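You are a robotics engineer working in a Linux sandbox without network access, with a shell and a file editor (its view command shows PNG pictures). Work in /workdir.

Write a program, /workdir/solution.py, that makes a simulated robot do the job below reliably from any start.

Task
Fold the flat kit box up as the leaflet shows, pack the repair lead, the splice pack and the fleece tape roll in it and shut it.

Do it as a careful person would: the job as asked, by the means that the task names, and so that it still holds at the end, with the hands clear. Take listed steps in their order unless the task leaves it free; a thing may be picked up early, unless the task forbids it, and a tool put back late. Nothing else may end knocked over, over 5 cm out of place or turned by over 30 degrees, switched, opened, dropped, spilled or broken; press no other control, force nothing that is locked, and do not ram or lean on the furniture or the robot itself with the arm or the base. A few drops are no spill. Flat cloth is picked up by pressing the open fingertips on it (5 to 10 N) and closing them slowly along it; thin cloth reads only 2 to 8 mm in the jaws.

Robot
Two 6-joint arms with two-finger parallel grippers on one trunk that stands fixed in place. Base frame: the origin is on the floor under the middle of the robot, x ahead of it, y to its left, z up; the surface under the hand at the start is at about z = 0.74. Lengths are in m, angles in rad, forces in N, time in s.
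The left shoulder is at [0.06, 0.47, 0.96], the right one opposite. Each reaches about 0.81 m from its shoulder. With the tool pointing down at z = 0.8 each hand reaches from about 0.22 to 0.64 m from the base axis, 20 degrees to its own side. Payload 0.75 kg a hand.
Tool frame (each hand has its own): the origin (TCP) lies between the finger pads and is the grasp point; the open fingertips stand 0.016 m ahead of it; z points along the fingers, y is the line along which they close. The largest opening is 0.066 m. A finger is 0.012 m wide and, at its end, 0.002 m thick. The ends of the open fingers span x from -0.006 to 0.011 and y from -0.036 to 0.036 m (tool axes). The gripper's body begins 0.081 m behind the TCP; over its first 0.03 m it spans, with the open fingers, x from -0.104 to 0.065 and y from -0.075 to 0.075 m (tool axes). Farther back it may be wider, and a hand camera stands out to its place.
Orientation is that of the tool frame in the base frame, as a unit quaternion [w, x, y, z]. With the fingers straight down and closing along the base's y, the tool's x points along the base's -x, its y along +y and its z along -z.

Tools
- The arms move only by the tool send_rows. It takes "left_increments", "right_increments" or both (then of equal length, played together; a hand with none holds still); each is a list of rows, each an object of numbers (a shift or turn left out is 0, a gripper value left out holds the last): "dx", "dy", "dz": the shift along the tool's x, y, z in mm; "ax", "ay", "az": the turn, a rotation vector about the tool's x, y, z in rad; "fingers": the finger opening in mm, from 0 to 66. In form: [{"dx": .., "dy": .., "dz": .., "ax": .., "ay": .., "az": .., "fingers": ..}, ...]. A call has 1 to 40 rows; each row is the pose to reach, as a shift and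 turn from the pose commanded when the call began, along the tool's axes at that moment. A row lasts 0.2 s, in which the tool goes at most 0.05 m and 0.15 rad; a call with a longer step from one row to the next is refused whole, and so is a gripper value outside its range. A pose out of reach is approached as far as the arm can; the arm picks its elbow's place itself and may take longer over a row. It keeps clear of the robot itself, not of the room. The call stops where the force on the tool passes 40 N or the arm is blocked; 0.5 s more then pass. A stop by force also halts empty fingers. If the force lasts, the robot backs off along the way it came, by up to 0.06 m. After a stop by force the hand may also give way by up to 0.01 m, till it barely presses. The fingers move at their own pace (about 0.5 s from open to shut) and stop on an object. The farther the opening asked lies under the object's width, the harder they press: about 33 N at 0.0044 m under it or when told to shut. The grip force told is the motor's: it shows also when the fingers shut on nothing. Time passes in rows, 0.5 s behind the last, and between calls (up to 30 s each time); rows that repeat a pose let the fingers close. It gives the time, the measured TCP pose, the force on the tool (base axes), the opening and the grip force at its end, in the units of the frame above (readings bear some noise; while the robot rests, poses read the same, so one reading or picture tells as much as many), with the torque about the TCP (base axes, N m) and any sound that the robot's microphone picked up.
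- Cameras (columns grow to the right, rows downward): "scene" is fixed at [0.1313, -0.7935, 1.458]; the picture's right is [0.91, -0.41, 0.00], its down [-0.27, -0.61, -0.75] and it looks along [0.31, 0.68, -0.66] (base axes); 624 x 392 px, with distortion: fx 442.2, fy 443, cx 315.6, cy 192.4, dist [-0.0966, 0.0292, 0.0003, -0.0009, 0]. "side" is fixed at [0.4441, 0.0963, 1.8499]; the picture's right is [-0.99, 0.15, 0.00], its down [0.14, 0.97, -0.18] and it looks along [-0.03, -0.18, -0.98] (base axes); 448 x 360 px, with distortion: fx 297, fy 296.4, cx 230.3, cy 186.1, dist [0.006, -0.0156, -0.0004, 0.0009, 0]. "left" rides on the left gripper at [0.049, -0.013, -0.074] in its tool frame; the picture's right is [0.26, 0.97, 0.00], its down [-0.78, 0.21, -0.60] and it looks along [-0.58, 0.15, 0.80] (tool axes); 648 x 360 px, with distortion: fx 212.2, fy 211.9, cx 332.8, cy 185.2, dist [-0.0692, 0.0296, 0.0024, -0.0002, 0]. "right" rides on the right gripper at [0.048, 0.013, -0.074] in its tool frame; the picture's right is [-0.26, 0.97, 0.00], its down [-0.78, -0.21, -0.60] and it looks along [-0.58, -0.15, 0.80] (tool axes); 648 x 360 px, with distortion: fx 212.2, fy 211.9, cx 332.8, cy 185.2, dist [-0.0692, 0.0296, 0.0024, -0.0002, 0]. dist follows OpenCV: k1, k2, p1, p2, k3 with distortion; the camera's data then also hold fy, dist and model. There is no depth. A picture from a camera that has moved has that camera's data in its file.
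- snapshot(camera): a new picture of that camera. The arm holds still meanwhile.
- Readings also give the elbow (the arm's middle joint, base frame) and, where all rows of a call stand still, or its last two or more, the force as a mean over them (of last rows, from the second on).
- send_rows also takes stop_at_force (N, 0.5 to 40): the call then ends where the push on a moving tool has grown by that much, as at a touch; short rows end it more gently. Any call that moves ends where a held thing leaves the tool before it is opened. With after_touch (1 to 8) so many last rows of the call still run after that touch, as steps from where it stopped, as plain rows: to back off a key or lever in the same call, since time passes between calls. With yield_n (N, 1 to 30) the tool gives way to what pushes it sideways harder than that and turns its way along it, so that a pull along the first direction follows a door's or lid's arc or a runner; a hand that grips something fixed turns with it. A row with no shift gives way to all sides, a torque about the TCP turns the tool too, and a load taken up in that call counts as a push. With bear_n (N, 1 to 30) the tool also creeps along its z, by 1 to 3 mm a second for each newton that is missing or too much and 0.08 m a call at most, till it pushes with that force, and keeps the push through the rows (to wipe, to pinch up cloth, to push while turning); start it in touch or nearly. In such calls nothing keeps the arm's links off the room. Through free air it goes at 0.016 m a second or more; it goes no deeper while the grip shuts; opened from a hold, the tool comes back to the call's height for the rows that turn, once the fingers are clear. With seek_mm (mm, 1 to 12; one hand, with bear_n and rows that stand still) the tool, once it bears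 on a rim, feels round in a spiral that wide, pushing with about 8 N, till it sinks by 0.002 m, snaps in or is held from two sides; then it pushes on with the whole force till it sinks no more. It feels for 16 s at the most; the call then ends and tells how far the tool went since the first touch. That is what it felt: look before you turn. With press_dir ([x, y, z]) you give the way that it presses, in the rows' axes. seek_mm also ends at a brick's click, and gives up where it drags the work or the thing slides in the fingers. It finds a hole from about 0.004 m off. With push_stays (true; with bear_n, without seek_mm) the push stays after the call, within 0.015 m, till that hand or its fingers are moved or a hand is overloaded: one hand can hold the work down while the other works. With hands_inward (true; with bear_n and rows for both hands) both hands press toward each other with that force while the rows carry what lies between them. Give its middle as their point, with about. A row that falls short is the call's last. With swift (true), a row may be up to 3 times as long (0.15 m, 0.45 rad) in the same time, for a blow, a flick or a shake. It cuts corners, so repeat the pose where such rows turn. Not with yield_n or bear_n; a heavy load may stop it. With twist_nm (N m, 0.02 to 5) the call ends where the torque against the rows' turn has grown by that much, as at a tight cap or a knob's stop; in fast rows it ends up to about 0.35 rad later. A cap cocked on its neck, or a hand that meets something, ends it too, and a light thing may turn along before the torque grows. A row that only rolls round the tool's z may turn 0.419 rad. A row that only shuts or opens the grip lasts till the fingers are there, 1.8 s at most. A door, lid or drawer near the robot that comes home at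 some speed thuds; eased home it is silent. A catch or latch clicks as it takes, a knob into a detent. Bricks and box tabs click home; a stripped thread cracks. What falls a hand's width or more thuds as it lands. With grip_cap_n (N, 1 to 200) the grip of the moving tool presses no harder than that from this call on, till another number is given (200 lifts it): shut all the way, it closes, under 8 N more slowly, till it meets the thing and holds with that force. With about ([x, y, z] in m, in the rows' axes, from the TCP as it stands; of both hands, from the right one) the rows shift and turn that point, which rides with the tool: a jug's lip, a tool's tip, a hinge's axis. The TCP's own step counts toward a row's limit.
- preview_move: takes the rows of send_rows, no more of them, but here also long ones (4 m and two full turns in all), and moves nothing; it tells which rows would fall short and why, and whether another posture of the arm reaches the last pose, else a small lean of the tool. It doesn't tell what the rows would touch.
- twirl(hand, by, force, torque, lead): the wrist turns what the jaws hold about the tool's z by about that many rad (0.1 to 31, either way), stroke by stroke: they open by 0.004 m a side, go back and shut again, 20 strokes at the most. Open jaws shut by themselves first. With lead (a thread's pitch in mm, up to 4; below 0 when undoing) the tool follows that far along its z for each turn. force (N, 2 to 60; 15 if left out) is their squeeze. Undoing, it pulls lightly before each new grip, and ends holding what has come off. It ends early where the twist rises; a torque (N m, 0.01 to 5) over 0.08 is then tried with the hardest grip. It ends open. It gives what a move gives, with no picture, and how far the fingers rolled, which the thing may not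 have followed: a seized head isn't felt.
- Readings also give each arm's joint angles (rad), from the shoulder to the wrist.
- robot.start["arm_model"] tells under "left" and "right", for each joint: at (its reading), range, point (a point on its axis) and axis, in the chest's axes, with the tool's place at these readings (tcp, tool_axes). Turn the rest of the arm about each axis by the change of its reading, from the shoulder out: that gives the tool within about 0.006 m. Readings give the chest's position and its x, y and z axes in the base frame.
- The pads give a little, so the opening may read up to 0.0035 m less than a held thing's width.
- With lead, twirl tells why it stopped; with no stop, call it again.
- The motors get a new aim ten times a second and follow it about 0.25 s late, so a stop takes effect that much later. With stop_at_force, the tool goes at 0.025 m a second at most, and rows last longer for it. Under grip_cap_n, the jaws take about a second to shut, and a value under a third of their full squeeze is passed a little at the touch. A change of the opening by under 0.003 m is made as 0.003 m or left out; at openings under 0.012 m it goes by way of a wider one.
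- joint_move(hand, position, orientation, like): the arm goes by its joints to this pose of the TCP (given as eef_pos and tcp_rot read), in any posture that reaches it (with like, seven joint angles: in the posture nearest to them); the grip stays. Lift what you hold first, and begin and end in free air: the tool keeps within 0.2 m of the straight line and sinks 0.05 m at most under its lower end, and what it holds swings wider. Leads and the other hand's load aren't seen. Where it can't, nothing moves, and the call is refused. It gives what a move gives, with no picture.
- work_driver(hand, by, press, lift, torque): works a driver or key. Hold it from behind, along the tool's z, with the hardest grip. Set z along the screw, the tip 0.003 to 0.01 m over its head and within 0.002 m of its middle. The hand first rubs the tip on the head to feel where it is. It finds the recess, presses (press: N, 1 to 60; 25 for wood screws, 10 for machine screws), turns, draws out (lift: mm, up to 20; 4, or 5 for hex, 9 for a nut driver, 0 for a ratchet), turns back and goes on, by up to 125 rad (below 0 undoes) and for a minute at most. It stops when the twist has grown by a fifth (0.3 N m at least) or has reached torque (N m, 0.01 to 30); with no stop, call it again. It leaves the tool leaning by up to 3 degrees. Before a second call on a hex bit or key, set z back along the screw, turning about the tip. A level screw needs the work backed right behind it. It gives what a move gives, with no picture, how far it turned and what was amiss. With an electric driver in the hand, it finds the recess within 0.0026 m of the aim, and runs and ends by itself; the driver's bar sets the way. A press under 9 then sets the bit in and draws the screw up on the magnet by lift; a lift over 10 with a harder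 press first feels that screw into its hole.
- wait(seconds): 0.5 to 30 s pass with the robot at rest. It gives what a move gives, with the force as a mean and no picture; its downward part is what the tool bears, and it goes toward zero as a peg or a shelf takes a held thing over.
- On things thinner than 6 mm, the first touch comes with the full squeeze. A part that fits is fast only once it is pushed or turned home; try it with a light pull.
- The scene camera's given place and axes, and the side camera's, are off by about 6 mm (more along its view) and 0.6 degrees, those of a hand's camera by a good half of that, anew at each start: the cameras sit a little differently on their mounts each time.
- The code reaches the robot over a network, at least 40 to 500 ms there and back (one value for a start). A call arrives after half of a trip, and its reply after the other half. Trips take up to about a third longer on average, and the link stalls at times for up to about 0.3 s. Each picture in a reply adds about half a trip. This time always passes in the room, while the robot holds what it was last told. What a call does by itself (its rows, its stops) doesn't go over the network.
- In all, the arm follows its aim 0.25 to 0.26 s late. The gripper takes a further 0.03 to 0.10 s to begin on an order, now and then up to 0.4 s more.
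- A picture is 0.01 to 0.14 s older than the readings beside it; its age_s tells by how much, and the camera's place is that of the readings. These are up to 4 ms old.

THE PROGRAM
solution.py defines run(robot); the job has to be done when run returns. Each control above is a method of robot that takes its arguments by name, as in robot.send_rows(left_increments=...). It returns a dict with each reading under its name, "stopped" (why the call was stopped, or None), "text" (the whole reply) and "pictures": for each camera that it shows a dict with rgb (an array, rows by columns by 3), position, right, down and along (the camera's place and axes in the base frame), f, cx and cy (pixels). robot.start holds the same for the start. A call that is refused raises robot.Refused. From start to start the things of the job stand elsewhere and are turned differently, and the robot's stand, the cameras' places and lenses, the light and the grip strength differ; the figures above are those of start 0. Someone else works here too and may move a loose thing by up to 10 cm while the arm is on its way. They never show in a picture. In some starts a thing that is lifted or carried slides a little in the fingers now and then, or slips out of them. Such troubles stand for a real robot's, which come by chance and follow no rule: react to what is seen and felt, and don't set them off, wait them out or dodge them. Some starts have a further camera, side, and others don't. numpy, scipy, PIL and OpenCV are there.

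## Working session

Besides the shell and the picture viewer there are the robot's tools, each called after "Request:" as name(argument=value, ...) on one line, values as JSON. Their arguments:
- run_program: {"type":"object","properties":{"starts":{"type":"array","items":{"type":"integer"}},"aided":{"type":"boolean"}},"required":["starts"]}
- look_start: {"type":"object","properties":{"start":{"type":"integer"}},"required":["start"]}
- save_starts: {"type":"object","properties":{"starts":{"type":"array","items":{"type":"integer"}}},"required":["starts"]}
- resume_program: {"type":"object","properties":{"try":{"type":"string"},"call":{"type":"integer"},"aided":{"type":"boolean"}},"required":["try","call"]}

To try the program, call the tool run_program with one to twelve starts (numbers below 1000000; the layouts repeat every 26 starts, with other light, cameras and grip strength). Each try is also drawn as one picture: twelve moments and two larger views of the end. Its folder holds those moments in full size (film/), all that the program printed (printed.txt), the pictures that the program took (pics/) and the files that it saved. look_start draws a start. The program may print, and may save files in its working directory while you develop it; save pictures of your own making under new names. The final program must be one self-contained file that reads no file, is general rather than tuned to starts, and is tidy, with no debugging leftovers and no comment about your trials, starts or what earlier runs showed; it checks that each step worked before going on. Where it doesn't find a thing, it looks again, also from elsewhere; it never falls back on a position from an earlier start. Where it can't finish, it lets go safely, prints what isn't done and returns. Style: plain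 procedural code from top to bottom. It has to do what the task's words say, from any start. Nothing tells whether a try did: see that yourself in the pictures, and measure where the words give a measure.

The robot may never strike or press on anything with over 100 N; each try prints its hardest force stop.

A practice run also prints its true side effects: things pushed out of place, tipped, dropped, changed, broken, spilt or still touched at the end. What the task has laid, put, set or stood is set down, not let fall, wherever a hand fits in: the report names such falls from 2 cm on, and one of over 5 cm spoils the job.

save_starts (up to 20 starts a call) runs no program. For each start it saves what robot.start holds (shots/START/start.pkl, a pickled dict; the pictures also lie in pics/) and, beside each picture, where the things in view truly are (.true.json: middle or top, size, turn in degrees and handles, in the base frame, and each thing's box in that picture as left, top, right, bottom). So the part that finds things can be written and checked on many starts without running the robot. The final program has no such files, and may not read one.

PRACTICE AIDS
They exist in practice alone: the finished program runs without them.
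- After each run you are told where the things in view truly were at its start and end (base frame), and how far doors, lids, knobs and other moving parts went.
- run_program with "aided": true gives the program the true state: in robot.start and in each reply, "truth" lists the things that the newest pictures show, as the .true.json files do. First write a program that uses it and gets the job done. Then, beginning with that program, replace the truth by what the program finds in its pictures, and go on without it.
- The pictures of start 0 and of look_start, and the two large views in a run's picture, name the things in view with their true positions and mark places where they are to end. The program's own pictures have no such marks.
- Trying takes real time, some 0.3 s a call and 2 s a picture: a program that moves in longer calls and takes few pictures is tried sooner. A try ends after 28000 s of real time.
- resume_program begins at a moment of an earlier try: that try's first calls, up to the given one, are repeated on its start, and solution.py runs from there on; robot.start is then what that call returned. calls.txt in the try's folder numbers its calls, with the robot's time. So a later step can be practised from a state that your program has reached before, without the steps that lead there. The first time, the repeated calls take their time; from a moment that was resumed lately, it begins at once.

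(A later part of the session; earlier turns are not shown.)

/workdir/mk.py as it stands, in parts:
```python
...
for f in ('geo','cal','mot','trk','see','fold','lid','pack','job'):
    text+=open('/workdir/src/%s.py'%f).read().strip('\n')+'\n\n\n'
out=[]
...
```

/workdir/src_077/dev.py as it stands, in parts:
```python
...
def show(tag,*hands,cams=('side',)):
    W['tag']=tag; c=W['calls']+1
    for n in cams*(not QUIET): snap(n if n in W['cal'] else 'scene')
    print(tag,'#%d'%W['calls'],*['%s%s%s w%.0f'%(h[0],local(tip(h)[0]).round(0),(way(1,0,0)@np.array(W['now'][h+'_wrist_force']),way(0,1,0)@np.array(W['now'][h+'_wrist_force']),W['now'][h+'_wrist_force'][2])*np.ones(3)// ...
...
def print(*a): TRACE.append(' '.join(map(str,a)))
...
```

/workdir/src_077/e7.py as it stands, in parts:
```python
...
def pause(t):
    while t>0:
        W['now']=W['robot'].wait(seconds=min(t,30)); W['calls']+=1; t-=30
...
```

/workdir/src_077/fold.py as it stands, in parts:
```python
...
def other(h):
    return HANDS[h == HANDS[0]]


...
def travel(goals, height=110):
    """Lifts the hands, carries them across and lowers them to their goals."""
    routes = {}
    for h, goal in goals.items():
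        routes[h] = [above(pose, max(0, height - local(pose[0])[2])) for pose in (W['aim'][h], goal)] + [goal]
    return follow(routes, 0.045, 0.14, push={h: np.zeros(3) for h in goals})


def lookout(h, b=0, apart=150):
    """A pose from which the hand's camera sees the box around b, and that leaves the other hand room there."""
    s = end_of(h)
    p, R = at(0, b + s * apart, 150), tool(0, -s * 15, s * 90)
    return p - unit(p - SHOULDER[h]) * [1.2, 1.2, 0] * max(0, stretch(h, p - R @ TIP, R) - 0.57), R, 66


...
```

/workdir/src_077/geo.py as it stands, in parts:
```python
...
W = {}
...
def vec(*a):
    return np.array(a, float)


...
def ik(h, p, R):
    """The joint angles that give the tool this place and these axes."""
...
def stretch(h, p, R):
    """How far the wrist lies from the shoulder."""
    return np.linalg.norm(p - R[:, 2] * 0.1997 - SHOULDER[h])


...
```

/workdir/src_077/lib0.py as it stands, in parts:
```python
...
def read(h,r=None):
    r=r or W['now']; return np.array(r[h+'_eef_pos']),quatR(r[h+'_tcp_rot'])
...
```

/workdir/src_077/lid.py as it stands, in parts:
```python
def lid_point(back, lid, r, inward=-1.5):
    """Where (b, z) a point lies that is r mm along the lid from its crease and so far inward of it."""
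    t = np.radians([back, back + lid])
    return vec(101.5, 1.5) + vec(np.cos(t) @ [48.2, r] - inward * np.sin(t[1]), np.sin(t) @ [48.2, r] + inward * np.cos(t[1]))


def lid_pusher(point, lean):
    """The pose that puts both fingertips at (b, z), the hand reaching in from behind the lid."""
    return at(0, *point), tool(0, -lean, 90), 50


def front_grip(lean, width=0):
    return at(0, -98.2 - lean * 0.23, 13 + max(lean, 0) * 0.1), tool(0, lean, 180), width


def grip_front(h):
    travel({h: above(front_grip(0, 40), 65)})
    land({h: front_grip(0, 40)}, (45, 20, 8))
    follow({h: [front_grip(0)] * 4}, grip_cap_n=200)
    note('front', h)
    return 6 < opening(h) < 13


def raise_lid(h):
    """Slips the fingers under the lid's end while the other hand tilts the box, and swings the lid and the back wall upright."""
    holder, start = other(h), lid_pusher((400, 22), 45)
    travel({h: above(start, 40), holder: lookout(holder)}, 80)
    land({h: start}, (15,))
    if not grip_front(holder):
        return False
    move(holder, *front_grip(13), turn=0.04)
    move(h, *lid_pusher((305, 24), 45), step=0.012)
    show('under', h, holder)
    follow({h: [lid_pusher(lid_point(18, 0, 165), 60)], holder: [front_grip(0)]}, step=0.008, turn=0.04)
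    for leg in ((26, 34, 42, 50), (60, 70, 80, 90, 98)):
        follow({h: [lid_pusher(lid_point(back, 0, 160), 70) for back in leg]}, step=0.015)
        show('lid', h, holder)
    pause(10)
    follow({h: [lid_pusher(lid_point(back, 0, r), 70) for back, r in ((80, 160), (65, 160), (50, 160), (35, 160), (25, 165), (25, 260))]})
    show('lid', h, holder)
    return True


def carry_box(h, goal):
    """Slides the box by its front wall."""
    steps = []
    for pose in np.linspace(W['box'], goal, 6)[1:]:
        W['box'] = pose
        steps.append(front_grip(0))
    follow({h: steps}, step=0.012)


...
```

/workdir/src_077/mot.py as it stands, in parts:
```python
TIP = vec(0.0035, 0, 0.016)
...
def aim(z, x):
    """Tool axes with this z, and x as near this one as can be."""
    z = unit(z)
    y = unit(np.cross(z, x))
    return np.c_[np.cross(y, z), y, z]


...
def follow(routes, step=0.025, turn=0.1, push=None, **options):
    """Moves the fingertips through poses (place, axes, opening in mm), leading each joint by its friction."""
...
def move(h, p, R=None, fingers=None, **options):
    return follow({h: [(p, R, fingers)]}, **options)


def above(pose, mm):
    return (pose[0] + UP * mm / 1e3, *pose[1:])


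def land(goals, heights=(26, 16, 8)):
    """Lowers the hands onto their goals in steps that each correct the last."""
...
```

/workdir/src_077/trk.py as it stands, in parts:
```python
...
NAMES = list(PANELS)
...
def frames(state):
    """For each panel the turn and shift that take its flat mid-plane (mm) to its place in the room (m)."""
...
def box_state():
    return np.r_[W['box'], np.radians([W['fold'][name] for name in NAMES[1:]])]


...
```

```bash
cd /workdir && cat src/trk.py src/dev.py b.sh sm.sh; cat an_w.py
```

```text
def both(half):
    return half + [(-a, b) for a, b in half[::-1]]


# Each panel of the blank, in mm: the panel it hangs on, its crease's distance from the floor's middle,
# the way it lies from that crease, and its outline.
PANELS = {
    'floor': (None, 0, (0, 0), both([(101.5, -101.5), (101.5, 101.5)])),
    'front': ('floor', 101.5, (0, -1), both([(102.5, -101.5), (102.5, -149.5)])),
    'top': ('front', 149.5, (0, -1), both([(99, -149.5), (99, -156.2)])),
    'inner': ('top', 156.2, (0, -1), both([(99, -156.2), (96.2, -201.7), (72.5, -201.7), (71, -204.7), (39.5, -204.7), (38, -201.7)])),
    'back': ('floor', 101.5, (0, 1), both([(102.5, 101.5), (102.5, 149.7)])),
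    'lid': ('back', 149.7, (0, 1), both([(98.3, 149.7), (98.3, 342.7)])),
    'flap': ('lid', 342.7, (0, 1), both([(93, 342.7), (80.8, 384.7)]))}
for side, s in (('near', -1), ('far', 1)):
    PANELS[side + ' side'] = ('floor', 101.5, (s, 0), np.array([(101.5, -98.2), (149.9, -98.2), (149.9, 98.2), (101.5, 98.2)]) * [s, 1])
    PANELS[side + ' front ear'] = (side + ' side', 98.2, (0, -1), np.array(
        [(104.5, -98.2), (104.5, -157.2), (137.9, -157.2), (147.9, -138.1), (147.9, -98.2)]) * [s, 1])
    PANELS[side + ' back ear'] = (side + ' side', 98.2, (0, 1), np.array(
        [(104.5, 98.2), (104.5, 155.5), (137.9, 155.5), (147.9, 136.1), (147.9, 98.2)]) * [s, 1])
    PANELS[side + ' wing'] = ('lid', 97, (s, 0), np.array(
        [(97, 157.7), (98.5, 157.7), (111.2, 162.9), (122.7, 175.1), (137.3, 200.7), (137.3, 322.4), (97, 338.5)]) * [s, 1])
NAMES = list(PANELS)
SLOT = np.array([(38, -96.8), (73, -96.8), (73, -92.8), (38, -92.8)])


def panel_samples():
    """Points along the panels' edges, their outward normals and their panels; and a map of the flat blank's panels."""
    points, normals, owners, chart = [], [], [], np.full((1300, 700), -1, np.int16)
    shapes = [(k, np.array(PANELS[name][3], float), 1) for k, name in enumerate(NAMES)]
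    for k, corners, solid in shapes + [(0, SLOT * [s, 1], -1) for s in (1, -1)]:
        cv2.fillPoly(chart, [np.round(corners * 2 + [350, 450]).astype(np.int32)], k if solid > 0 else -1)
        turning = solid * np.sign(cv2.contourArea(corners.astype(np.float32), True))
        for a, b in zip(corners, np.roll(corners, -1, 0)):
            length = np.linalg.norm(b - a)
            t = (b - a) / length
            for s in np.linspace(3, length - 3, max(2, int(length / 6))) if length > 10 else ():
                points.append([*(a + t * s), 0])
                normals.append(vec(t[1], -t[0], 0) * turning)
                owners.append(k)
    return np.array(points), np.array(normals), np.array(owners), chart


EDGE_POINTS, EDGE_NORMALS, EDGE_OWNERS, CHART = panel_samples()


def frames(state):
    """For each panel the turn and shift that take its flat mid-plane (mm) to its place in the room (m)."""
    turns, shifts = [rz(state[2]) * [W['far'], 1, 1] / 1e3], [vec(state[0], state[1], TABLE + CARD / 2)]
    for name, angle in zip(NAMES[1:], state[3:]):
        parent, distance, out = PANELS[name][:3]
        out, k = vec(*out, 0), NAMES.index(parent)
        R = (np.eye(3) + (np.cos(angle) - 1) * (np.outer(out, out) + np.outer(UP, UP))
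             + np.sin(angle) * (np.outer(UP, out) - np.outer(out, UP)))
        shifts.append(shifts[k] + turns[k] @ (out - R @ out) * distance)
        turns.append(turns[k] @ R)
    return np.array(turns), np.array(shifts)


def box_state():
    return np.r_[W['box'], np.radians([W['fold'][name] for name in NAMES[1:]])]


def in_room(state, points, owners):
    turns, shifts = frames(state)
    return np.einsum('nij,nj->ni', turns[owners], points) + shifts[owners]


def first_hit(state, eye, targets):
    """Which panel a ray from the eye to each target meets first (-1: none), and at what share of the way."""
    turns, shifts = frames(state)
    start = np.einsum('kji,kj->ki', turns, eye - shifts) * 1e6
    ray = np.einsum('kji,nj->nki', turns, targets - eye) * 1e6
    share = -start[:, 2] / np.where(np.abs(ray[..., 2]) < 1e-9, 1e-9, ray[..., 2])
    spot = np.clip((start[:, :2] + ray[..., :2] * share[..., None]) * 2 + [350.5, 450.5], 0, [699, 1299]).astype(int)
    share = np.where((CHART[spot[..., 1], spot[..., 0]] == np.arange(len(NAMES))) & (share > 0), share, np.inf)
    return np.where(np.isfinite(share.min(1)), share.argmin(1), -1), share.min(1)


def visible_edges(pic, state):
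    """The edge points that the picture should show, their pixels and normals, and whether card lies behind them."""
    c, R = camera(pic)
    middle = in_room(state, EDGE_POINTS, EDGE_OWNERS)
    ahead = in_room(state, EDGE_POINTS + np.cross(UP, EDGE_NORMALS), EDGE_OWNERS) - middle
    across = np.cross(ahead, middle - c)
    across /= np.linalg.norm(across, axis=1)[:, None] + 1e-12
    flat = np.einsum('nji,nj->ni', frames(state)[0][EDGE_OWNERS], across) * 1e3
    facing = (flat * EDGE_NORMALS).sum(1)
    across, flat = across * np.sign(facing)[:, None], flat * np.sign(facing)[:, None]
    points = EDGE_POINTS + np.outer(np.sign(flat[:, 2]), UP) * 1.5
    rim = in_room(state, points, EDGE_OWNERS)
    q = (rim - c) @ R
    uv = project(pic, q)
    along = project(pic, (rim + ahead - c) @ R) - uv
    n = along[:, ::-1] * [1, -1] / (np.linalg.norm(along, axis=1)[:, None] + 1e-9)
    n *= np.sign(((project(pic, (rim + across * 1e-3 - c) @ R) - uv) * n).sum(1))[:, None]
    behind, share = first_hit(state, c, middle + across * 0.0025)
    seen = in_view(pic, q, uv, 5) & (first_hit(state, c, middle)[1] > 0.985) & (share > 1.08)
    return points[seen], EDGE_OWNERS[seen], uv[seen], n[seen], behind[seen] >= 0


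def own_arms(pic):
    """The dark pixels that may be the robot's hands, in front of the card."""
    dark = pic['value'] < 45
    if pic['name'] in HANDS:
        (c, M), fingers = mount(pic['name'], W['cal'][pic['name']]), np.zeros(dark.shape, np.uint8)
        for side in (1, -1):
            corners = [(0.0035 + x * (0.008 + 0.4 * d), side * (pic['opening'] / 2 - 0.002 + y * (0.007 + 0.5 * d)), 0.018 - d)
                       for d in (0, 0.04, 0.075) for x in (-1, 1) for y in (0, 1)]
            cv2.fillConvexPoly(fingers, cv2.convexHull(project(pic, (corners - c) @ M).astype(np.int32)), 1)
        dark &= fingers > 0
    return dark.astype(np.float32)


def edge_strength(pic, uv, n, on_card, reach):
    """How much the picture looks like the card's edge at each step along the normals."""
    if 'arms' not in pic:
        pic['arms'] = own_arms(pic)
    s = np.arange(-reach - 4, reach + 4.01, 0.5)
    line = uv[:, None] + n[:, None] * s[None, :, None]
    warm, shade = sample(pic['tan'], line), np.log(sample(pic['red'], line) + 20)
    card = np.maximum(warm[:, :-16], warm[:, 4:-12]) > 0.07
    against_bench = (warm[:, 6:-10] - warm[:, 10:-6]) * (np.minimum(warm[:, 12:-4], warm[:, 16:]) < 0.04) * (sample(pic['arms'], line)[:, 16:] < 0.5)
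    against_card = 0.5 * np.abs(shade[:, 6:-10] - shade[:, 10:-6]) * (warm[:, 16:] > 0.07)
    return np.where(on_card[:, None], against_card, against_bench) * card, s[8:-8]


def family(names):
    """The numbers of these panels and of all that hang on them."""
    members = []
    for k, name in enumerate(NAMES):
        if name in names or (k and NAMES.index(PANELS[name][0]) in members):
            members.append(k)
    return members


def fit_box(pics, loose=(), reaches=(14, 9, 5, 3), unknown=()):
    """Fits the box's place and its creases' angles to the edges in the pictures; loose creases may have moved far."""
    state = mean = box_state()
    spread = np.r_[0.01, 0.01, 0.05, [0.3 if name in loose else 0.01 for name in NAMES[1:]]]
    for reach in reaches:
        A, b, found, wanted = np.diag(spread ** -2.0), (mean - state) / spread ** 2, 0, 1
        for pic in pics:
            points, owners, uv, n, on_card = visible_edges(pic, state)
            if len(points) < 10:
                continue
            ok, shift = peak(*edge_strength(pic, uv, n, on_card, reach), 0.07)
            ok &= ~np.isin(owners, family(unknown))
            if ok.sum() < 10:
                continue
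            c, R = camera(pic)
            target = (uv + n * shift[:, None])[ok]
            r, J = linearise(lambda y: ((project(pic, (in_room(y, points[ok], owners[ok]) - c) @ R) - target) * n[ok]).sum(1), state)
            w = np.where(on_card[ok], 0.3, 1) / (1 + (r / max(1, reach / 4)) ** 2) / max(2, reach / 2) ** 2
            A, b = A + J.T @ (J * w[:, None]), b - J.T @ (w * r)
            found, wanted = found + (np.abs(r) < 2).sum(), wanted + len(points)
        state = state + np.linalg.solve(A, b)
    W['box'], W['fold'] = state[:3], dict(zip(NAMES[1:], np.degrees(state[3:])))
    return found / wanted


def find_fold(pics, name, low, high):
    """Sets a crease to the angle at which its panel's edges agree best with the pictures."""
    angles, scores = np.arange(low, high + 1, 2.0), []
    for angle in angles:
        W['fold'][name] = angle
        scores.append(0)
        for pic in pics:
            _, owners, uv, n, on_card = visible_edges(pic, box_state())
            own = np.isin(owners, family([name]))
            if own.any():
                strength = edge_strength(pic, uv[own], n[own], on_card[own], 2)[0].max(1)
                scores[-1] += (np.minimum(strength, 0.2) - 0.03).sum()
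    W['fold'][name] = angles[np.argmax(scores)]
    return max(scores)


def seek_box(pics):
    """Sets the box to the place nearby at which its panels cover the most card and the least bench in the pictures."""
    rows, cols = np.nonzero(CHART[::40, ::40] >= 0)
    points = in_room(box_state(), np.c_[cols * 20 - 175, rows * 20 - 225, 0 * rows], CHART[rows * 40, cols * 40]) - at(0, 0, 0)
    shifts = np.array([(x, y, 0) for x in range(-120, 121, 8) for y in range(-120, 121, 8)]) / 1e3
    cards = [((pic['warm'] > 0.1) * (pic['red'] > 60) - 2 * (pic['warm'] < -0.12) * (pic['value'] > 60)).astype(np.float32) for pic in pics]
    best = (-np.inf, None)
    for turn in np.radians(np.arange(-30, 31, 3)):
        score = 0
        for pic, card in zip(pics, cards):
            c, R = camera(pic)
            q = (points @ rz(turn).T + at(0, 0, 0) + shifts[:, None] - c) @ R
            uv = project(pic, q)
            score = score + (sample(card, uv) * in_view(pic, q, uv)).sum(1)
        if score.max() > best[0]:
            best = (score.max(), W['box'] + [*shifts[score.argmax(), :2], turn])
    W['box'] = best[1]
QUIET=False
SHORT={'inner wall':'in','wall top':'top','front wall':'fw','back wall':'bw','lid':'lid','lid flap':'flap'}
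def slim(r):
    return {k: v for k, v in r.items() if k not in ('pictures', 'arm_model')}
def note_move(r, options):
    W['calls']=W.get('calls',0)+1
    LOG.append(('move', dict(W['cmd']), slim(r), options, W['calls']))
    extra = [l for l in r['text'].split('\n') if not l.startswith(('left_', 'right_', 'clock', 'chest', 'left joints', 'right joints','stops so far'))]
    if (extra or r['stopped']) and 'left the tool' not in r['text']: print('  call', W['calls'], ' '.join(extra).replace('(the readings are from after the stop)','').replace('; the commanded pose is now the measured one','').replace('the force on the tool passed its limit','force')[:200])
def note_snap(name, r):
    W['calls']=W.get('calls',0)+1
    if 'truth' in r: W.setdefault('truth',{}).update({t['name'].replace('flat kit box ', ''): dict(t,call=W['calls']) for t in r['truth']})
    LOG.append(('snap', name, r['pictures'][name], slim(W['now']), r.get('truth'), W['calls'], W.get('tag'), state()))
def state():
    return pickle.loads(pickle.dumps({k:v for k,v in W.items() if k not in ('robot','now','pics')}))
def angles(fresh=0):
    T=W.get('truth',{}); out=[]; W.setdefault('far',1)
    for n,t in T.items():
        if 'now' in t and t['call']>=fresh and abs(t['now'])>0.9:
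            w=n.split(); k=SHORT.get(n) or ('N' if (w[0]=='right')==(W['far']<0) else 'F')+''.join(x[0] for x in w[1:])
            out.append('%s=%.0f'%(k,t['now']))
    b=T.get('flat kit box')
    return ' '.join(sorted(out))+(' |%d %d %d %d t%d'%(*(np.array(b['centre'])*1e3).round(),b['yaw'],b['tilt']) if b else '')
def show(tag,*hands,cams=('side',)):
    W['tag']=tag; c=W['calls']+1
    for n in cams*(not QUIET): snap(n if n in W['cal'] else 'scene')
    print(tag,'#%d'%W['calls'],*['%s%s%s w%.0f'%(h[0],local(tip(h)[0]).round(0),(way(1,0,0)@np.array(W['now'][h+'_wrist_force']),way(0,1,0)@np.array(W['now'][h+'_wrist_force']),W['now'][h+'_wrist_force'][2])*np.ones(3)//1,W['now'][h+'_grip_width']*1e3) for h in hands],angles(c))
def save():
    pickle.dump(LOG, open('log.pkl', 'wb'))
_print=print; TRACE=[]
def print(*a): TRACE.append(' '.join(map(str,a)))
def run(robot):
    try:
        begin(robot); W['calls']=0; LOG.append(('start',robot.start)); main()
    finally:
        save(); open('trace.txt','w').write('\n'.join(TRACE)+'\n')
def steps(first=0,last=99):
    out=[]
    for k,(what,step) in enumerate(STEPS):
        if first<=k<=last:
            print('== %d %s #%d t%.0f'%(k,what,W['calls'],W['now']['clock'])); ok=step()
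            W['tag']='after %d'%k; snap('scene'); W['tag']=''; print('==',ok,angles(W['calls']))
            out.append('%d#%d'%(k,W['calls']))
            if not ok: out.append('FAILED '+what); break
    if last>=8: stand_clear(); W['tag']='end'; snap('scene'); print('== end',angles(W['calls']))
    _print(*out,'t%.0f'%W['now']['clock'],'stops',sum('stopped in' in l for l in TRACE))
def note_cal(m): print('cal',len(m),np.median([x[2] for x in m]),W['box']*1e3)
def note_spot(n,s,p):
    t=W.get('truth',{}).get(n)
    print('  spot #%d %s %.2f'%(W['calls'],n[:6],s),(p[:2]*1e3).round(),'%.0f'%np.degrees(p[2]),*(('d',((p[:2]-t['centre'][:2])*1e3).round(),'z%.0f t%d'%(t['centre'][2]*1e3,t['tilt'])) if t else ()))
def peek(h, only=None):
    if QUIET: return ''
    c=W['calls']+1; W['tag']=''; snap(h)
    s=angles(c).split(' |')[0].split()
    return ' '.join(x for x in s if x.split('=')[0] in W.get('watch',[x.split('=')[0]]))
TN={'inner':'inner wall','top':'wall top','front':'front wall','back':'back wall','lid':'lid','flap':'lid flap'}
def tname(n):
    if n in TN: return TN[n]
    w=n.split(); return ('right ' if (w[0]=='near')==(W['far']<0) else 'left ')+' '.join(w[1:]).replace('wing','lid wing')
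def true_fold(n):
    t=W.get('truth',{}).get(tname(n)); return '%.0f%s'%(t['now'],'' if t['call']>W['calls']-3 else '?') if t else '-'
def note_wait(): W['calls']+=1
def note(tag,h): print('  %s #%d w%.1f g%.0f F%.0f'%(tag,W['calls'],opening(h),felt(h)[2],np.linalg.norm(felt(h)[0])))
def note_fit(q,names):
    b=W.get('truth',{}).get('flat kit box')
    print('fit #%d q%.2f'%(W['calls'],q),'%.0f %.0f %.1f'%(*W['box'][:2]*1e3,np.degrees(W['box'][2])),'d%.0f %.0f %.1f'%(*(W['box'][:2]-b['centre'][:2])*1e3,(np.degrees(W['box'][2])-b['yaw']+180)%360-180) if b else '',*['%s %.0f/%s'%(''.join(x[:2] for x in n.split()),W['fold'][n],true_fold(n)) for n in names])
    LOG.append(('state',W['calls'],state()))
def resume(run, call):
    for e in pickle.load(open('/workdir/runs/%s/log.pkl'%run,'rb')):
        if e[0]=='snap' and e[5]==call: W.update(e[7]); W['now']=e[3]
        if e[0]=='state' and e[1]==call: W.update(e[2])
    assert W['calls']==call
    return W['front'],W['back']
def _cloud():
    pts=[]
    for (x0,x1),(y0,y1),(z0,z1) in [((-28,28),(-76,76),(-105,-72)),((25,61),(-25,25),(-92,-70)),((-115,-40),(-23,23),(-152,-92)),((-35,35),(-35,35),(-230,-105)),((-26,26),(-50,50),(-72,-45)),((-8,12),(-36,36),(-45,16))]:
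        g=np.stack(np.meshgrid(*[np.linspace(a,b,int((b-a)/14)+2) for a,b in ((x0,x1),(y0,y1),(z0,z1))]),-1).reshape(-1,3)
        pts.append(g[(g==[x0,y0,z0]).any(1)|(g==[x1,y1,z1]).any(1)])
    return np.vstack(pts)/1e3
CLOUD=_cloud(); _send=send
def send(paths,**o):
    from scipy.spatial import cKDTree
    n=max(map(len,paths.values())); worst=1
    def real(h,p,R): return fk(h,bent(ik(h,p,R),W['cal'][h]))
    for i in list(range(0,n,3))+[n-1]:
        P=[real(h,*(paths[h][min(i,len(paths[h])-1)][:2] if h in paths else W['cmd'][h])) for h in HANDS]
        if np.linalg.norm(P[0][0]-P[1][0])<0.3:
            worst=min(worst,cKDTree(P[0][0]+CLOUD@P[0][1].T).query(P[1][0]+CLOUD@P[1][1].T,distance_upper_bound=0.03)[0].min())
    if worst<0.012: print('  NEAR %.0f call %d'%(worst*1e3,W['calls']+1))
    far=max(stretch(h,*x[:2]) for h in paths for x in paths[h])
    if far>0.597: print('  STRETCH %.3f call %d'%(far,W['calls']+1))
    Q=np.array([ik(h,*x[:2]) for h in paths for x in paths[h]])
    if Q[:,4].min()<0.2 or np.abs(Q[:,5]).max()>2.95 or Q[:,1].max()>1.21: print('  JOINT q5 %.2f q6 %.2f q2 %.2f call %d'%(Q[:,4].min(),np.abs(Q[:,5]).max(),Q[:,1].max(),W['calls']+1))
    return _send(paths,**o)

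def auto(prefix, first, last=8):
    """Resumes whichever logged start of a run has a step boundary at the present clock."""
    import glob
    for d in glob.glob('/workdir/runs/%s_start*'%prefix):
        m=re.search(r'== %d .* #(\d+) t(\d+)'%first,open(d+'/trace.txt').read())
        if m and abs(int(m[2])-W['now']['clock'])<1.5: resume(d.split('/')[-1],int(m[1])); return steps(first,last)
    raise RuntimeError('no such moment %s'%W['now']['clock'])

def quiet():
    global QUIET; QUIET=True
def note_resync(d,h):
    if np.abs(d).max()>0.012: note('resync %s' % (d*1e3).round(), h)

def unproject(pic, uv):
    K = np.array([[pic['f'], 0, pic['cx']], [0, pic['fy'], pic['cy']], [0, 0, 1]])
    xy = cv2.undistortPointsIter(np.reshape(uv, (-1, 1, 2)).astype(float), K, np.array(pic['dist'], float),
                                 None, None, (3, 30, 1e-9)).reshape(-1, 2)
    return np.c_[xy, np.ones(len(xy))]


#!/bin/bash
cd /workdir; cat src/geo.py src/cal.py src/mot.py src/trk.py src/see.py src/fold.py src/lid.py src/pack.py src/job.py src/dev.py > solution.py
if [ -f "$1" ]; then cat "$1" >> solution.py; else printf 'def main():\n    %s\n' "$1" >> solution.py; fi; python3 -m py_compile solution.py
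#!/bin/bash
# one-glance summary of runs: sm.sh NNN
for d in runs/$1_*; do echo "### $d"; python3 - $d <<'P'
import sys,re
o=[]
for l in open(sys.argv[1]+'/trace.txt'):
    l=l.strip()
    if re.match(r'== \d',l): o.append('\n[%s %s]'%(l[3],l.split()[-2]))
    elif l.startswith('== F'): o.append('FAIL '+l[8:])
    elif l.startswith('fit'):
        m=re.findall(r'(\w+ -?\d+/\S+)',l); q=float(l.split()[2][1:])
        if m or q<0.5: o.append(' '.join(x.replace(' ','') if '?' not in x and '/-' not in x else x.replace(' ','').split('/')[0] for x in m)+(' q%.2f%s'%(q,l.split()[1]) if q<0.5 else '')+';')
    elif l.startswith('call'): o.append('!%s:%s'%(l.split()[1],'reach' if 'out of reach' in l else 'click' if 'click' in l else 'thud' if 'thud' in l else ' '.join(l.split()[2:])[-38:]))
    elif l.startswith(('NEAR','JOINT','STRETCH')): o.append(l[0]+l.split()[-1])
    elif l.startswith(('drag','grip','put')): o.append(l.split()[0]+(':'+l.split()[1][0] if l[0]!='d' else ''))
print(' '.join(o).strip()); print(l)
P
done
import pickle,numpy as np
exec(open('/workdir/clean_077.py').read())
W['fold']=dict.fromkeys(NAMES[1:],0.0); W['far']=-1.0; W['front'],W['back']='left','right'
def pinch(name,spot,heading,side,**angles):
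    keep=dict(W['fold']); W['fold'].update(angles); T,s=frames(box_state()); W['fold']=keep; k=NAMES.index(name)
    z=T[k]@vec(*heading,0); x=T[k]@vec(*side,0)
    return T[k]@vec(*spot,0)+s[k],aim(z,x)
for name,s,sts in (('near wing',-1,((0.45,0.05),(0.45,0.11))),('far wing',1,((0.38,0.0),(0.38,0.05))),('flap',0,((0.40,0.0),))):
  for x,off in sts:
    W['box']=vec(x,off,np.pi)
    for b0,b1 in ((36,36),(36,55)):
      for side in (1,-1):
        t=np.radians(27)
        P=[pinch(name,(s*121,310),(-s*np.sin(t),-np.cos(t)),(side*s,0),back=b0+(b1-b0)*min(a/60,1),**{name:a}) if s else pinch(name,(0,360),(0,-1),(side,0),back=b0,flap=a*0.7) for a in np.linspace(0,152,20)]
        P=[(P[0][0]-P[0][1][:,2]*0.04,P[0][1])]+P
        Q=np.array([ik('right',p-R@TIP,R) for p,R in P]); D=[stretch('right',p-R@TIP,R) for p,R in P]
        if np.abs(np.diff(Q[:,5])).max()<2: print(name[:4],x,off,b1,side,'d %.2f %.2f'%(min(D),max(D)),' '.join('%.1f..%.1f'%(a,b) for a,b in zip(Q.min(0),Q.max(0))),'step %.2f'%np.abs(np.diff(Q,axis=0)).max())
```

```bash
cd /workdir && cat src/pack.py; ls v | head -50; ls runs | tail -50 | tr '\n' ' '; for s in 107 104 109 110 111 112; do echo $s; grep '^== [0-9]' runs/069_start$s/trace.txt | tr '\n' ';'; echo; done
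```

```text
def downward(heading, lean=0, toward=(1, 0, 0)):
    """Tool axes that point down with the camera at this heading, leaning by degrees toward a direction."""
    return rv(np.cross(toward, UP) * np.radians(lean)) @ aim(-UP, rz(heading)[:, 0])


def approach(pose):
    """For a place on the bench: the hand on its side, the point, the way from that shoulder to it and how far it is."""
    h, p = HANDS[int(pose[1] < 0)], vec(pose[0], pose[1], TABLE)
    span = (p - SHOULDER[h]) * [1, 1, 0]
    return h, p, unit(span), np.linalg.norm(span)


def homeward(out):
    return np.arctan2(-out[1], -out[0])


def leaning(h, p, heading, least=0):
    """Tool axes that lean away from the shoulder no more than the fingertips need to reach p."""
    for lean in range(least, 61, 2):
        R = downward(heading, lean, unit((p - SHOULDER[h]) * [1, 1, 0]))
        if stretch(h, p - R @ TIP, R) < 0.583:
            break
    return R


def go(h, goal, height=110):
    """Carries one hand across; over the lid, where that stands in the way."""
    start = W['aim'][h]
    outside = [local(pose[0])[1] > 200 for pose in (start, goal)]
    if W['fold']['back'] < 15 or outside[0] == outside[1]:
        return travel({h: goal}, height)
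    outer, inner = (start, goal) if outside[0] else (goal, start)
    route = [above(outer, max(0, 150 - local(outer[0])[2])), (at(0, 400, 235), tool(0, 0, 180), None),
             (at(0, 200, 235), inner[1], None), above(inner, max(0, 80 - local(inner[0])[2]))]
    return follow({h: (route if outside[0] else route[::-1]) + [goal]}, 0.04, 0.14, push={h: np.zeros(3)})


def step_aside(h):
    go(h, (vec(0.42, -0.42 * SIGN[h], TABLE + 0.24), downward(-SIGN[h] * np.pi / 2), 66))
    learn_lag(h)


def view_bench(turn=0):
    """Pictures of both ends of the bench from several places."""
    for h in HANDS:
        step_aside(h)
    pics = [snap('scene')]
    for y in (0.56, 0.42, 0.28):
        follow({h: [(vec(0.44 + 0.08 * turn, -SIGN[h] * y, TABLE + 0.28), downward(-SIGN[h] * (np.pi / 2 + 0.5 * turn)), 66)]
                for h in HANDS}, 0.045, 0.14)
        pics += [snap(h) for h in HANDS]
    for h in HANDS:
        step_aside(h)
    return pics


def search(names):
    for turn in (0, 1, -1):
        pics = view_bench(turn)
        if 'bench' not in W:
            W['bench'] = bare_bench(pics[1:])
        names = [name for name in names if not spot(name, pics)]
        if not names:
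            break
    return not names


def inspect(name):
    """Looks at a thing from close by, and searches the bench where it is no longer there."""
    for attempt in range(3):
        if name not in W['things'] and not search([name]):
            return False
        h, p, out, distance = approach(W['things'][name])
        go(h, (p - out * max(0.015, distance - 0.55) + UP * (0.24 if crowded(name) else 0.12), downward(homeward(out)), 66))
        learn_lag(h)
        if spot(name, [snap(h)], p[:2], (130, 130)):
            return True
        del W['things'][name]
    return False


def footprint(name, pose, margin=0):
    """Points that cover a thing, and so many mm around it."""
    half = np.array(THINGS[name][:2]) / 2 + margin
    points = np.array([(u, v, 0) for u in np.linspace(-half[0], half[0], 9) for v in np.linspace(-half[1], half[1], 5)])
    if name == 'fleece tape roll':
        points *= half[0] / np.maximum(np.linalg.norm(points, axis=1), half[0])[:, None]
    return placed(pose, points / 1e3)


def clearance(name, pose):
    """How many mm a thing at this pose lies from the other things."""
    own = footprint(name, pose)[:, None]
    return min([np.linalg.norm(own - footprint(n, p), axis=2).min() * 1e3 for n, p in W['things'].items() if n != name] + [100])


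def off_blank(name, pose):
    """How many mm a thing at this pose lies from where the blank is, will be slid and will be worked on."""
    work = np.array([(a, b, 0) for a in (-180, 200) for b in (-250, 400)]) / 1e3
    corners = np.r_[placed(W['box'], np.c_[OUTLINE, 0 * OUTLINE[:, 0]]), placed(station(FOLDING), work)]
    hull = cv2.convexHull((corners[:, :2] * 1e3).astype(np.float32))
    return -max(cv2.pointPolygonTest(hull, tuple(p), True) for p in footprint(name, pose)[:, :2] * 1e3)


def free_spot(name, dragged):
    """The nearest pose on the bare bench that is in reach and out of the way; for a thing that is dragged, with a free path."""
    start, options = W['things'][name], []
    known = [footprint(n, p, 25) for n, p in W['things'].items()]
    for x in np.arange(0.36, 0.59, 0.02):
        for y in np.arange(0.38, 0.67, 0.02) * np.sign(start[1]):
            for yaw in (start[2],) if dragged else (0, np.pi / 2):
                pose = vec(x, y, yaw)
                around = footprint(name, pose, 20)
                bare = W['bench'][tuple(np.round((around[:, :2] - BENCH_CORNER) / 0.005).astype(int).T)]
                bare |= np.linalg.norm(around[:, None] - np.vstack(known), axis=2).min(1) < 0.015
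                lack = max(0, 55 - clearance(name, pose)) + max(0, 30 - off_blank(name, pose)) + 5 * (~bare).sum()
                if dragged:
                    lack += max(0, 25 - min(clearance(name, p) for p in np.linspace(start, pose, 9)[1:]))
                options.append((lack * 0.02 + np.linalg.norm(pose[:2] - start[:2]) + 10 * (approach(pose)[3] > 0.545), pose))
    return min(options, key=lambda option: option[0])[1]


def drag(name):
    """Draws a thing that is too far off to be gripped nearer, with both fingertips on its top."""
    h, p, out, _ = approach(W['things'][name])
    goal, top = free_spot(name, True), p + UP * (THINGS[name][2] + 4) / 1e3
    R, width = leaning(h, top, homeward(out), 20), 46 if name == 'fleece tape roll' else 24
    go(h, (top + UP * 0.05 - out * 0.03, R, width))
    land({h: (top, R, width)}, (20, 8))
    bear(h, -UP * 8)
    move(h, vec(goal[0], goal[1], top[2]), step=0.012)
    note('drag', h)
    rise([h], 110)
    W['things'][name] = goal
    inspect(name)


def holding(h, name):
    return abs(opening(h) - THINGS[name][1]) < 6


def in_box(name, margin=0):
    a, b, _ = local(footprint(name, W['things'][name])).T
    return np.abs(a).max() < 98 - margin and -93 + margin < b.min() and b.max() < 101 - margin


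def grip_pose(name):
    h, p, out, _ = approach(W['things'][name])
    boxed, yaw = in_box(name, -20), W['things'][name][2]
    if name == 'fleece tape roll':
        yaw = W['box'][2] + np.pi / 2 if boxed else homeward(out)
    wanted = np.arctan2(*way(0, end_of(h), 0)[1::-1]) if boxed else np.pi - SIGN[h] * 0.6
    p = p + UP * (0.005 + CARD * boxed)
    return p, leaning(h, p, wanted + (yaw - wanted + np.pi / 2) % np.pi - np.pi / 2), 66


def crowded(name):
    """Whether the box's raised parts leave the hand no room to take a thing from the bench."""
    p, R, _ = grip_pose(name)
    edges = in_room(box_state(), EDGE_POINTS, EDGE_OWNERS)
    x, y, z = ((edges[edges[:, 2] > TABLE + 0.015] - p) @ R).T * 1e3
    fingers = (np.abs(x) < 35) & (np.abs(y) < 55)
    body = (z < -60) & ((np.abs(x) < 40) & (np.abs(y) < 88) | (np.abs(x + 27) < 100) & (np.abs(y) < 45))
    return not in_box(name, -20) and (fingers | body).any()


def pick(name):
    """Takes a thing up by its sides, or else draws it into reach; gives the hand that holds it, or None."""
    h, p, _, distance = approach(W['things'][name])
    if distance > 0.6 and not in_box(name, -20):
        drag(name)
        return None
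    first = grip_pose(name)
    follow({h: [above(first, 75), above(first, 50)]}, 0.04, 0.14)
    correct(h)
    if spot(name, [snap(h)], p[:2], (20, 20)) and np.linalg.norm(W['things'][name][:2] - p[:2]) < 0.012:
        grip = grip_pose(name)
        if land({h: grip}, (36, 25)) and miss_by(h)[2] < 0.007:
            follow({h: [(*grip[:2], 0)] * 5}, grip_cap_n=20)
            note('grip ' + name, h)
            W['load'], W['grip height'] = name, local(tip(h)[0])[2] - 3 * in_box(name, -20)
            if holding(h, name) and move(h, grip[0] + UP * 0.025, step=0.01) and holding(h, name):
                return h
            W['load'] = None
    let_go(h, 66)
    return None


def put(h, name, pose, floor=0):
    """Carries what the hand holds to a pose and sets it down there, or else where it was."""
    places = [(pose, floor)] * 3 + [(vec(*W['things'][name][:2], np.arctan2(*W['aim'][h][1][1::-1, 0])), 3 * in_box(name, -20))] * 2
    for place, height in places:
        p = vec(place[0], place[1], TABLE + (height + np.clip(W['grip height'], 3, 9) - 1) / 1e3)
        goal = (p, leaning(h, p, place[2]), 0)
        if go(h, above(goal, 70), 80) or not holding(h, name):
            break
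    carried = holding(h, name)
    if carried:
        correct(h)
        land({h: goal}, (45, 25, 10))
    W['things'][name], W['load'] = place if carried else vec(*tip(h)[0][:2], 0), None
    note('put ' + name, h)
    follow({h: [(W['aim'][h][0], None, THINGS[name][1] + 14)] * 3})
    rise([h], 75)


def set_aside(name):
    h = pick(name) if inspect(name) else None
    if h:
        pose = free_spot(name, False)
        put(h, name, vec(pose[0], pose[1], np.pi + pose[2] * SIGN[h]))
        inspect(name)


def clear_way(far_too):
    """Sets aside the things that lie in the way, and draws near those that are out of reach."""
    for attempt in range(15):
        distances = {name: approach(pose)[3] for name, pose in W['things'].items()}
        names = [name for name, pose in W['things'].items()
                 if (off_blank(name, pose) < 15 and distances[name] <= 0.6) or (far_too and distances[name] > 0.575)]
        if not names:
            return True
        set_aside(min(names, key=distances.get))
    return False


def slot(name, h):
    """The pose in the box that is meant for a thing: the lead along the near side, each of the others toward its own end."""
    a, b = (-42, 4) if name == 'repair lead' else (40, W['ends'][name] * (47 if name == 'fleece tape roll' else 37) + 4)
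    return vec(*at(a, b, 0)[:2], np.arctan2(*way(0, end_of(h), 0)[1::-1]))


def packed(name):
    return name in W['things'] and in_box(name, 6)


def check_box(h, last):
    """Looks into the box from the hand's end, and notes where the last thing put and those at that end lie."""
    go(h, (at(0, end_of(h) * 60, 140), tool(0, 0, end_of(h) * 90), 66))
    learn_lag(h)
    look([h])
    pic = snap(h)
    for name, pose in list(W['things'].items()):
        if name == last or in_box(name, -20) and local(approach(pose)[1])[1] * end_of(h) > -15:
            if not spot(name, [pic], pose[:2], (60, 60), 0.4):
                del W['things'][name]


def shift_box(offset):
    """Slides the open box to a station by its front wall."""
    h = W['front']
    step_aside(other(h))
    for attempt in range(4):
        travel({h: lookout(h)})
        look([h], {'back': (0, 80), 'lid': (-6, 50)})
        if stands_at(station(offset)):
            return True
        if grip_front(h):
            carry_box(h, station(offset))
        let_go(h, 36)
    return False


D.pkl
a.jpg
a.png
b.jpg
b.png
hand.npy
mos.png
scene0.jpg
scene1.jpg
side0.jpg
side1.jpg
067_start11 067_start12 067_start14 067_start15 067_start16 067_start18 067_start19 067_start22 068_start101 068_start102 068_start103 068_start104 068_start105 068_start106 068_start107 068_start108 069_start104 069_start107 069_start109 069_start110 069_start111 069_start112 070_start107 071_start110 072_start110 073_start110 074_start113 074_start114 074_start115 074_start116 074_start117 074_start118 074_start119 074_start120 074_start121 074_start122 075_start118 075_start122 076_start118 076_start122 077_start123 077_start124 077_start125 077_start126 077_start127 077_start128 077_start129 077_start130 077_start131 077_start132 107
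== 0 find the box #0 t0;== 1 make room for the blank #16 t16;== 2 fold the sides up #81 t98;== 3 fold the ears in #202 t272;== 4 roll the front wall and lock it #267 t407;== 5 crease the wings and the flap #332 t511;== 6 raise the back wall and the lid #501 t782;== 7 pack the three things #537 t848;== 8 shut the lid #604 t931;
104
== 0 find the box #0 t0;== 1 make room for the blank #16 t20;== 2 fold the sides up #81 t121;== 3 fold the ears in #253 t400;== 4 roll the front wall and lock it #318 t554;== 5 crease the wings and the flap #381 t674;== 6 raise the back wall and the lid #562 t1010;== 7 pack the three things #598 t1086;== 8 shut the lid #672 t1204;
109
== 0 find the box #0 t0;== 1 make room for the blank #16 t20;== 2 fold the sides up #45 t62;== 3 fold the ears in #186 t296;== 4 roll the front wall and lock it #262 t463;== 5 crease the wings and the flap #339 t600;== 6 raise the back wall and the lid #519 t930;== 7 pack the three things #555 t1006;== 8 shut the lid #622 t1110;
110
== 0 find the box #0 t0;== 1 make room for the blank #16 t16;== 2 fold the sides up #63 t71;== 3 fold the ears in #206 t267;== 4 roll the front wall and lock it #271 t402;== 5 crease the wings and the flap #356 t527;== 6 raise the back wall and the lid #514 t784;== 7 pack the three things #550 t850;== 8 shut the lid #617 t934;
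111
== 0 find the box #0 t0;== 1 make room for the blank #16 t20;== 2 fold the sides up #63 t91;== 3 fold the ears in #204 t328;== 4 roll the front wall and lock it #269 t482;== 5 crease the wings and the flap #334 t604;== 6 raise the back wall and the lid #492 t908;== 7 pack the three things #528 t984;== 8 shut the lid #603 t1104;
112
== 0 find the box #0 t0;== 1 make room for the blank #16 t16;== 2 fold the sides up #74 t95;== 3 fold the ears in #184 t255;== 4 roll the front wall and lock it #249 t389;== 5 crease the wings and the flap #321 t501;== 6 raise the back wall and the lid #500 t781;== 7 pack the three things #536 t846;== 8 shut the lid #603 t944;
```

```bash
cd /workdir && python3 -c "
from PIL import Image
import glob
im=Image.open('start0/pics/000_scene.png'); print(im.size)
"; ls pics | head; ls runs/069_start107 runs/069_start107/film; grep -n -A12 '== 6' runs/069_start107/trace.txt | cut -c1-220
```

```text
(624, 392)
runs/069_start107:
calls.txt
film
film.png
log.pkl
pics
printed.txt
solution.py
trace.txt

runs/069_start107/film:
00_0s.png
01_43s.png
02_80s.png
03_132s.png
04_192s.png
05_307s.png
06_410s.png
07_572s.png
08_672s.png
09_831s.png
10_931s.png
11_1026s.png
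119:== 6 raise the back wall and the lid #501 t782
120-fit #512 q0.78 402 57 179.2 d2 1 0.2
121-  front #521 w8.3 g27 F11
122-under #523 r[  1. 307.  25.][-9.  4.  6.] w50 l[  -1. -104.   13.][10.  7. -9.] w8  |400 56 741 179 t0
123-lid #525 r[  0. 238. 157.][ -1.   2. -10.] w50 l[  2. -98.  16.][-9. -8.  4.] w8  |400 56 741 179 t0
124-lid #526 r[  2.  75. 207.][-10.   9.   3.] w50 l[  2. -98.  16.][-7. -7.  2.] w8  |400 56 741 179 t0
125-lid #528 r[ -3. 382. 131.][-2. -3. -8.] w50 l[  3. -98.  15.][-3. -3.  2.] w8  |400 56 741 179 t0
126-fit #536 q0.76 404 0 180.0 d2 1 0.0 ba 38/0? li -3/-1
127-== True Ffe=90 Flw=94 Fs=90 Nfe=90 Nlw=90 Ns=89 flap=65 fw=90 in=98 top=81 |402 -1 741 -180 t0
128-== 7 pack the three things #537 t848
129-  resync [  0.   0.   0.   9.   0. -15.] #539 w66.0 g0 F14
130-  spot #540 repair 0.90 [361. 461.] 0 d [2. 1.] z750 t0
131-  spot #542 repair 0.80 [361. 460.] 0 d [2. 0.] z750 t0
```

View /workdir/start0/pics/000_scene.png

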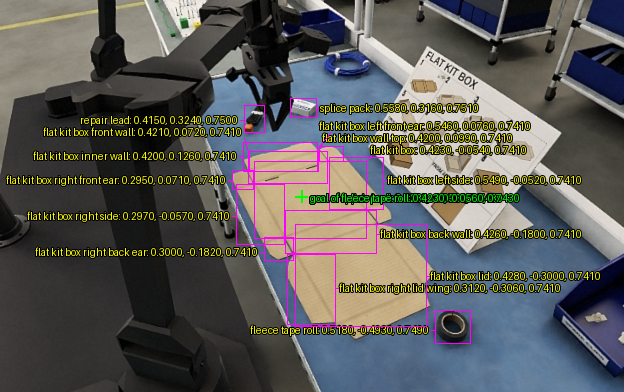

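```bash
cd /workdir && python3 - <<'E'
import re
s=open('src/trk.py').read()
s=s.replace('''def box_state():
    return np.r_[W['box'], np.radians([W['fold'][name] for name in NAMES[1:]])]
''','''def box_state(changes={}):
    return np.r_[W['box'], np.radians([changes.get(name, W['fold'][name]) for name in NAMES[1:]])]
''')
open('src/trk.py','w').write(s)
s=open('src/lid.py').read()
a=s.index('def raise_lid'); b=s.index('def carry_box')
s=s[:a]+'''def raise_lid(h):
    """Slips the fingers under the lid's end while the other hand tilts the box, and swings the lid and the back wall upright."""
    holder, start, r = other(h), lid_pusher((420, 35), 45), 160 + 40 * (W['fold']['flap'] < 30)
    travel({h: above(start, 40), holder: lookout(holder)}, 80)
    land({h: start}, (15,))
    if not grip_front(holder):
        return False
    move(holder, *front_grip(13), turn=0.04)
    move(h, *lid_pusher((r + 145, 30), 45), step=0.012)
    show('under', h, holder)
    follow({h: [lid_pusher(lid_point(18, 0, r + 5), 60)], holder: [front_grip(0)]}, step=0.008, turn=0.04)
    follow({h: [lid_pusher(lid_point(back, 0, r), 70) for back in (26, 34, 42)]}, step=0.015)
    show('lid', h, holder)
    follow({h: [lid_pusher(lid_point(back, 0, 160), 70) for back in (60, 70, 80, 90, 98)]}, step=0.015)
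    show('lid', h, holder)
    pause(10)
    way_back = ((80, 160), (65, 160), (50, r), (35, r), (25, r + 5), (25, r + 100))
    follow({h: [lid_pusher(lid_point(back, 0, reach), 70) for back, reach in way_back]})
    show('lid', h, holder)
    return True


'''+s[b:]
open('src/lid.py','w').write(s)
E
cat > an_w.py <<'E'
import pickle,numpy as np
exec(''.join(open('/workdir/src/%s.py'%n).read() for n in 'geo cal mot trk see fold lid pack job'.split()))
W['fold']=dict.fromkeys(NAMES[1:],0.0); W['far']=-1.0; W['front'],W['back']='left','right'
def pinch(name,spot,heading,side,angles):
    T,s=frames(box_state(angles)); k=NAMES.index(name)
    return T[k]@vec(*spot,0)+s[k],aim(T[k]@vec(*heading,0),T[k]@vec(*side,0))
for name,s,sts in (('near wing',-1,((0.43,0.09),(0.45,0.135))),('far wing',1,((0.40,0.0),(0.40,0.05)))):
  for x,off in sts:
    W['box']=vec(x,off,np.pi)
    for b0,b1 in ((36,50),(60,60),(60,75)):
      for side in (1,-1):
        t=np.radians(27)
        f=lambda b,a: pinch(name,(s*121,310),(-s*np.sin(t),-np.cos(t)),(side*s,0),{'back':b,name:a})
        R0=f(b0,0)[1]; p0=f(36,0)[0]
        P=[(p0-f(36,0)[1][:,2]*0.05,R0),(p0,R0)]+[(f(b,0)[0],f(max(b,b0),0)[1]) for b in np.linspace(36,b1,6)]+[f(b1,a) for a in np.linspace(0,152,20)]
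        Q=np.array([ik('right',p-R@TIP,R) for p,R in P]); D=[stretch('right',p-R@TIP,R) for p,R in P]
        if np.abs(np.diff(Q[:,5])).max()<2: print(name[:4],x,off,b0,b1,side,'d %.2f %.2f'%(min(D),max(D)),' '.join('%.1f..%.1f'%(a,b) for a,b in zip(Q.min(0),Q.max(0))),'step %.2f'%np.abs(np.diff(Q,axis=0)).max())
E
python3 an_w.py; grep -n "THINGS = " -A4 src/see.py
```

```text
near 0.43 0.09 36 50 -1 d 0.17 0.47 0.6..1.0 -0.1..0.4 1.5..2.8 -2.6..3.0 0.1..1.3 -1.3..1.6 step 5.66
near 0.43 0.09 60 60 1 d 0.23 0.52 0.7..1.1 -0.2..0.5 1.3..2.6 -1.4..0.5 0.1..1.5 1.5..3.1 step 0.92
near 0.43 0.09 60 60 -1 d 0.22 0.52 0.7..1.1 -0.2..0.5 1.3..2.6 -1.5..0.5 0.1..1.5 -1.5..0.0 step 0.92
near 0.43 0.09 60 75 -1 d 0.22 0.60 0.8..1.2 -0.2..0.9 0.4..2.6 -1.5..0.3 0.1..2.0 -1.6..0.4 step 0.92
near 0.45 0.135 36 50 -1 d 0.21 0.52 0.6..1.0 -0.0..0.6 1.3..2.6 -3.0..3.0 0.1..1.4 -1.3..1.5 step 6.03
near 0.45 0.135 60 60 -1 d 0.27 0.57 0.7..1.1 -0.1..0.7 0.9..2.4 -1.1..0.5 0.1..1.6 -1.5..0.1 step 0.41
near 0.45 0.135 60 75 -1 d 0.27 0.65 0.8..1.2 -0.1..1.1 0.2..2.4 -1.1..0.4 0.1..2.1 -1.7..0.5 step 0.41
far  0.4 0.0 36 50 -1 d 0.38 0.59 0.0..0.5 0.2..1.0 0.7..2.0 0.2..0.9 0.5..1.9 -2.4..0.1 step 0.26
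far  0.4 0.0 60 60 -1 d 0.42 0.61 0.1..0.6 0.2..1.1 0.2..1.8 -0.1..0.6 0.6..2.1 -1.9..0.3 step 0.28
far  0.4 0.0 60 75 -1 d 0.49 0.66 0.1..0.8 0.4..1.1 0.2..1.4 -0.3..0.6 1.0..2.2 -1.7..0.6 step 0.42
far  0.4 0.05 36 50 -1 d 0.41 0.60 0.1..0.6 0.2..1.1 0.5..1.9 0.1..0.9 0.5..1.9 -2.2..0.2 step 0.22
far  0.4 0.05 60 60 -1 d 0.45 0.63 0.2..0.7 0.3..1.2 0.2..1.7 -0.1..0.7 0.7..2.0 -1.8..0.5 step 0.35
far  0.4 0.05 60 75 -1 d 0.53 0.69 0.2..0.9 0.5..1.2 0.2..1.2 -0.3..0.7 1.1..2.2 -1.6..0.6 step 0.37
4:THINGS = {'repair lead': (142, 38, 20), 'splice pack': (80, 46, 22), 'fleece tape roll': (55, 55, 19)}
5-# The left camera's view of the open fingers, in units of its focal length; the right camera's is the mirror image.
6-OWN_FINGERS = ([(-2, -0.4), (-0.65, -0.29), (-0.26, -0.32), (-0.28, -0.15), (-0.75, 0.7), (-0.75, 1.2), (-2, 1.2)],
7-               [(0.22, -0.1), (0.3, -0.17), (0.8, 0.15), (1.25, 0.27), (2, 1.2), (0.42, 1.2), (0.33, 0.45)])
8-
```

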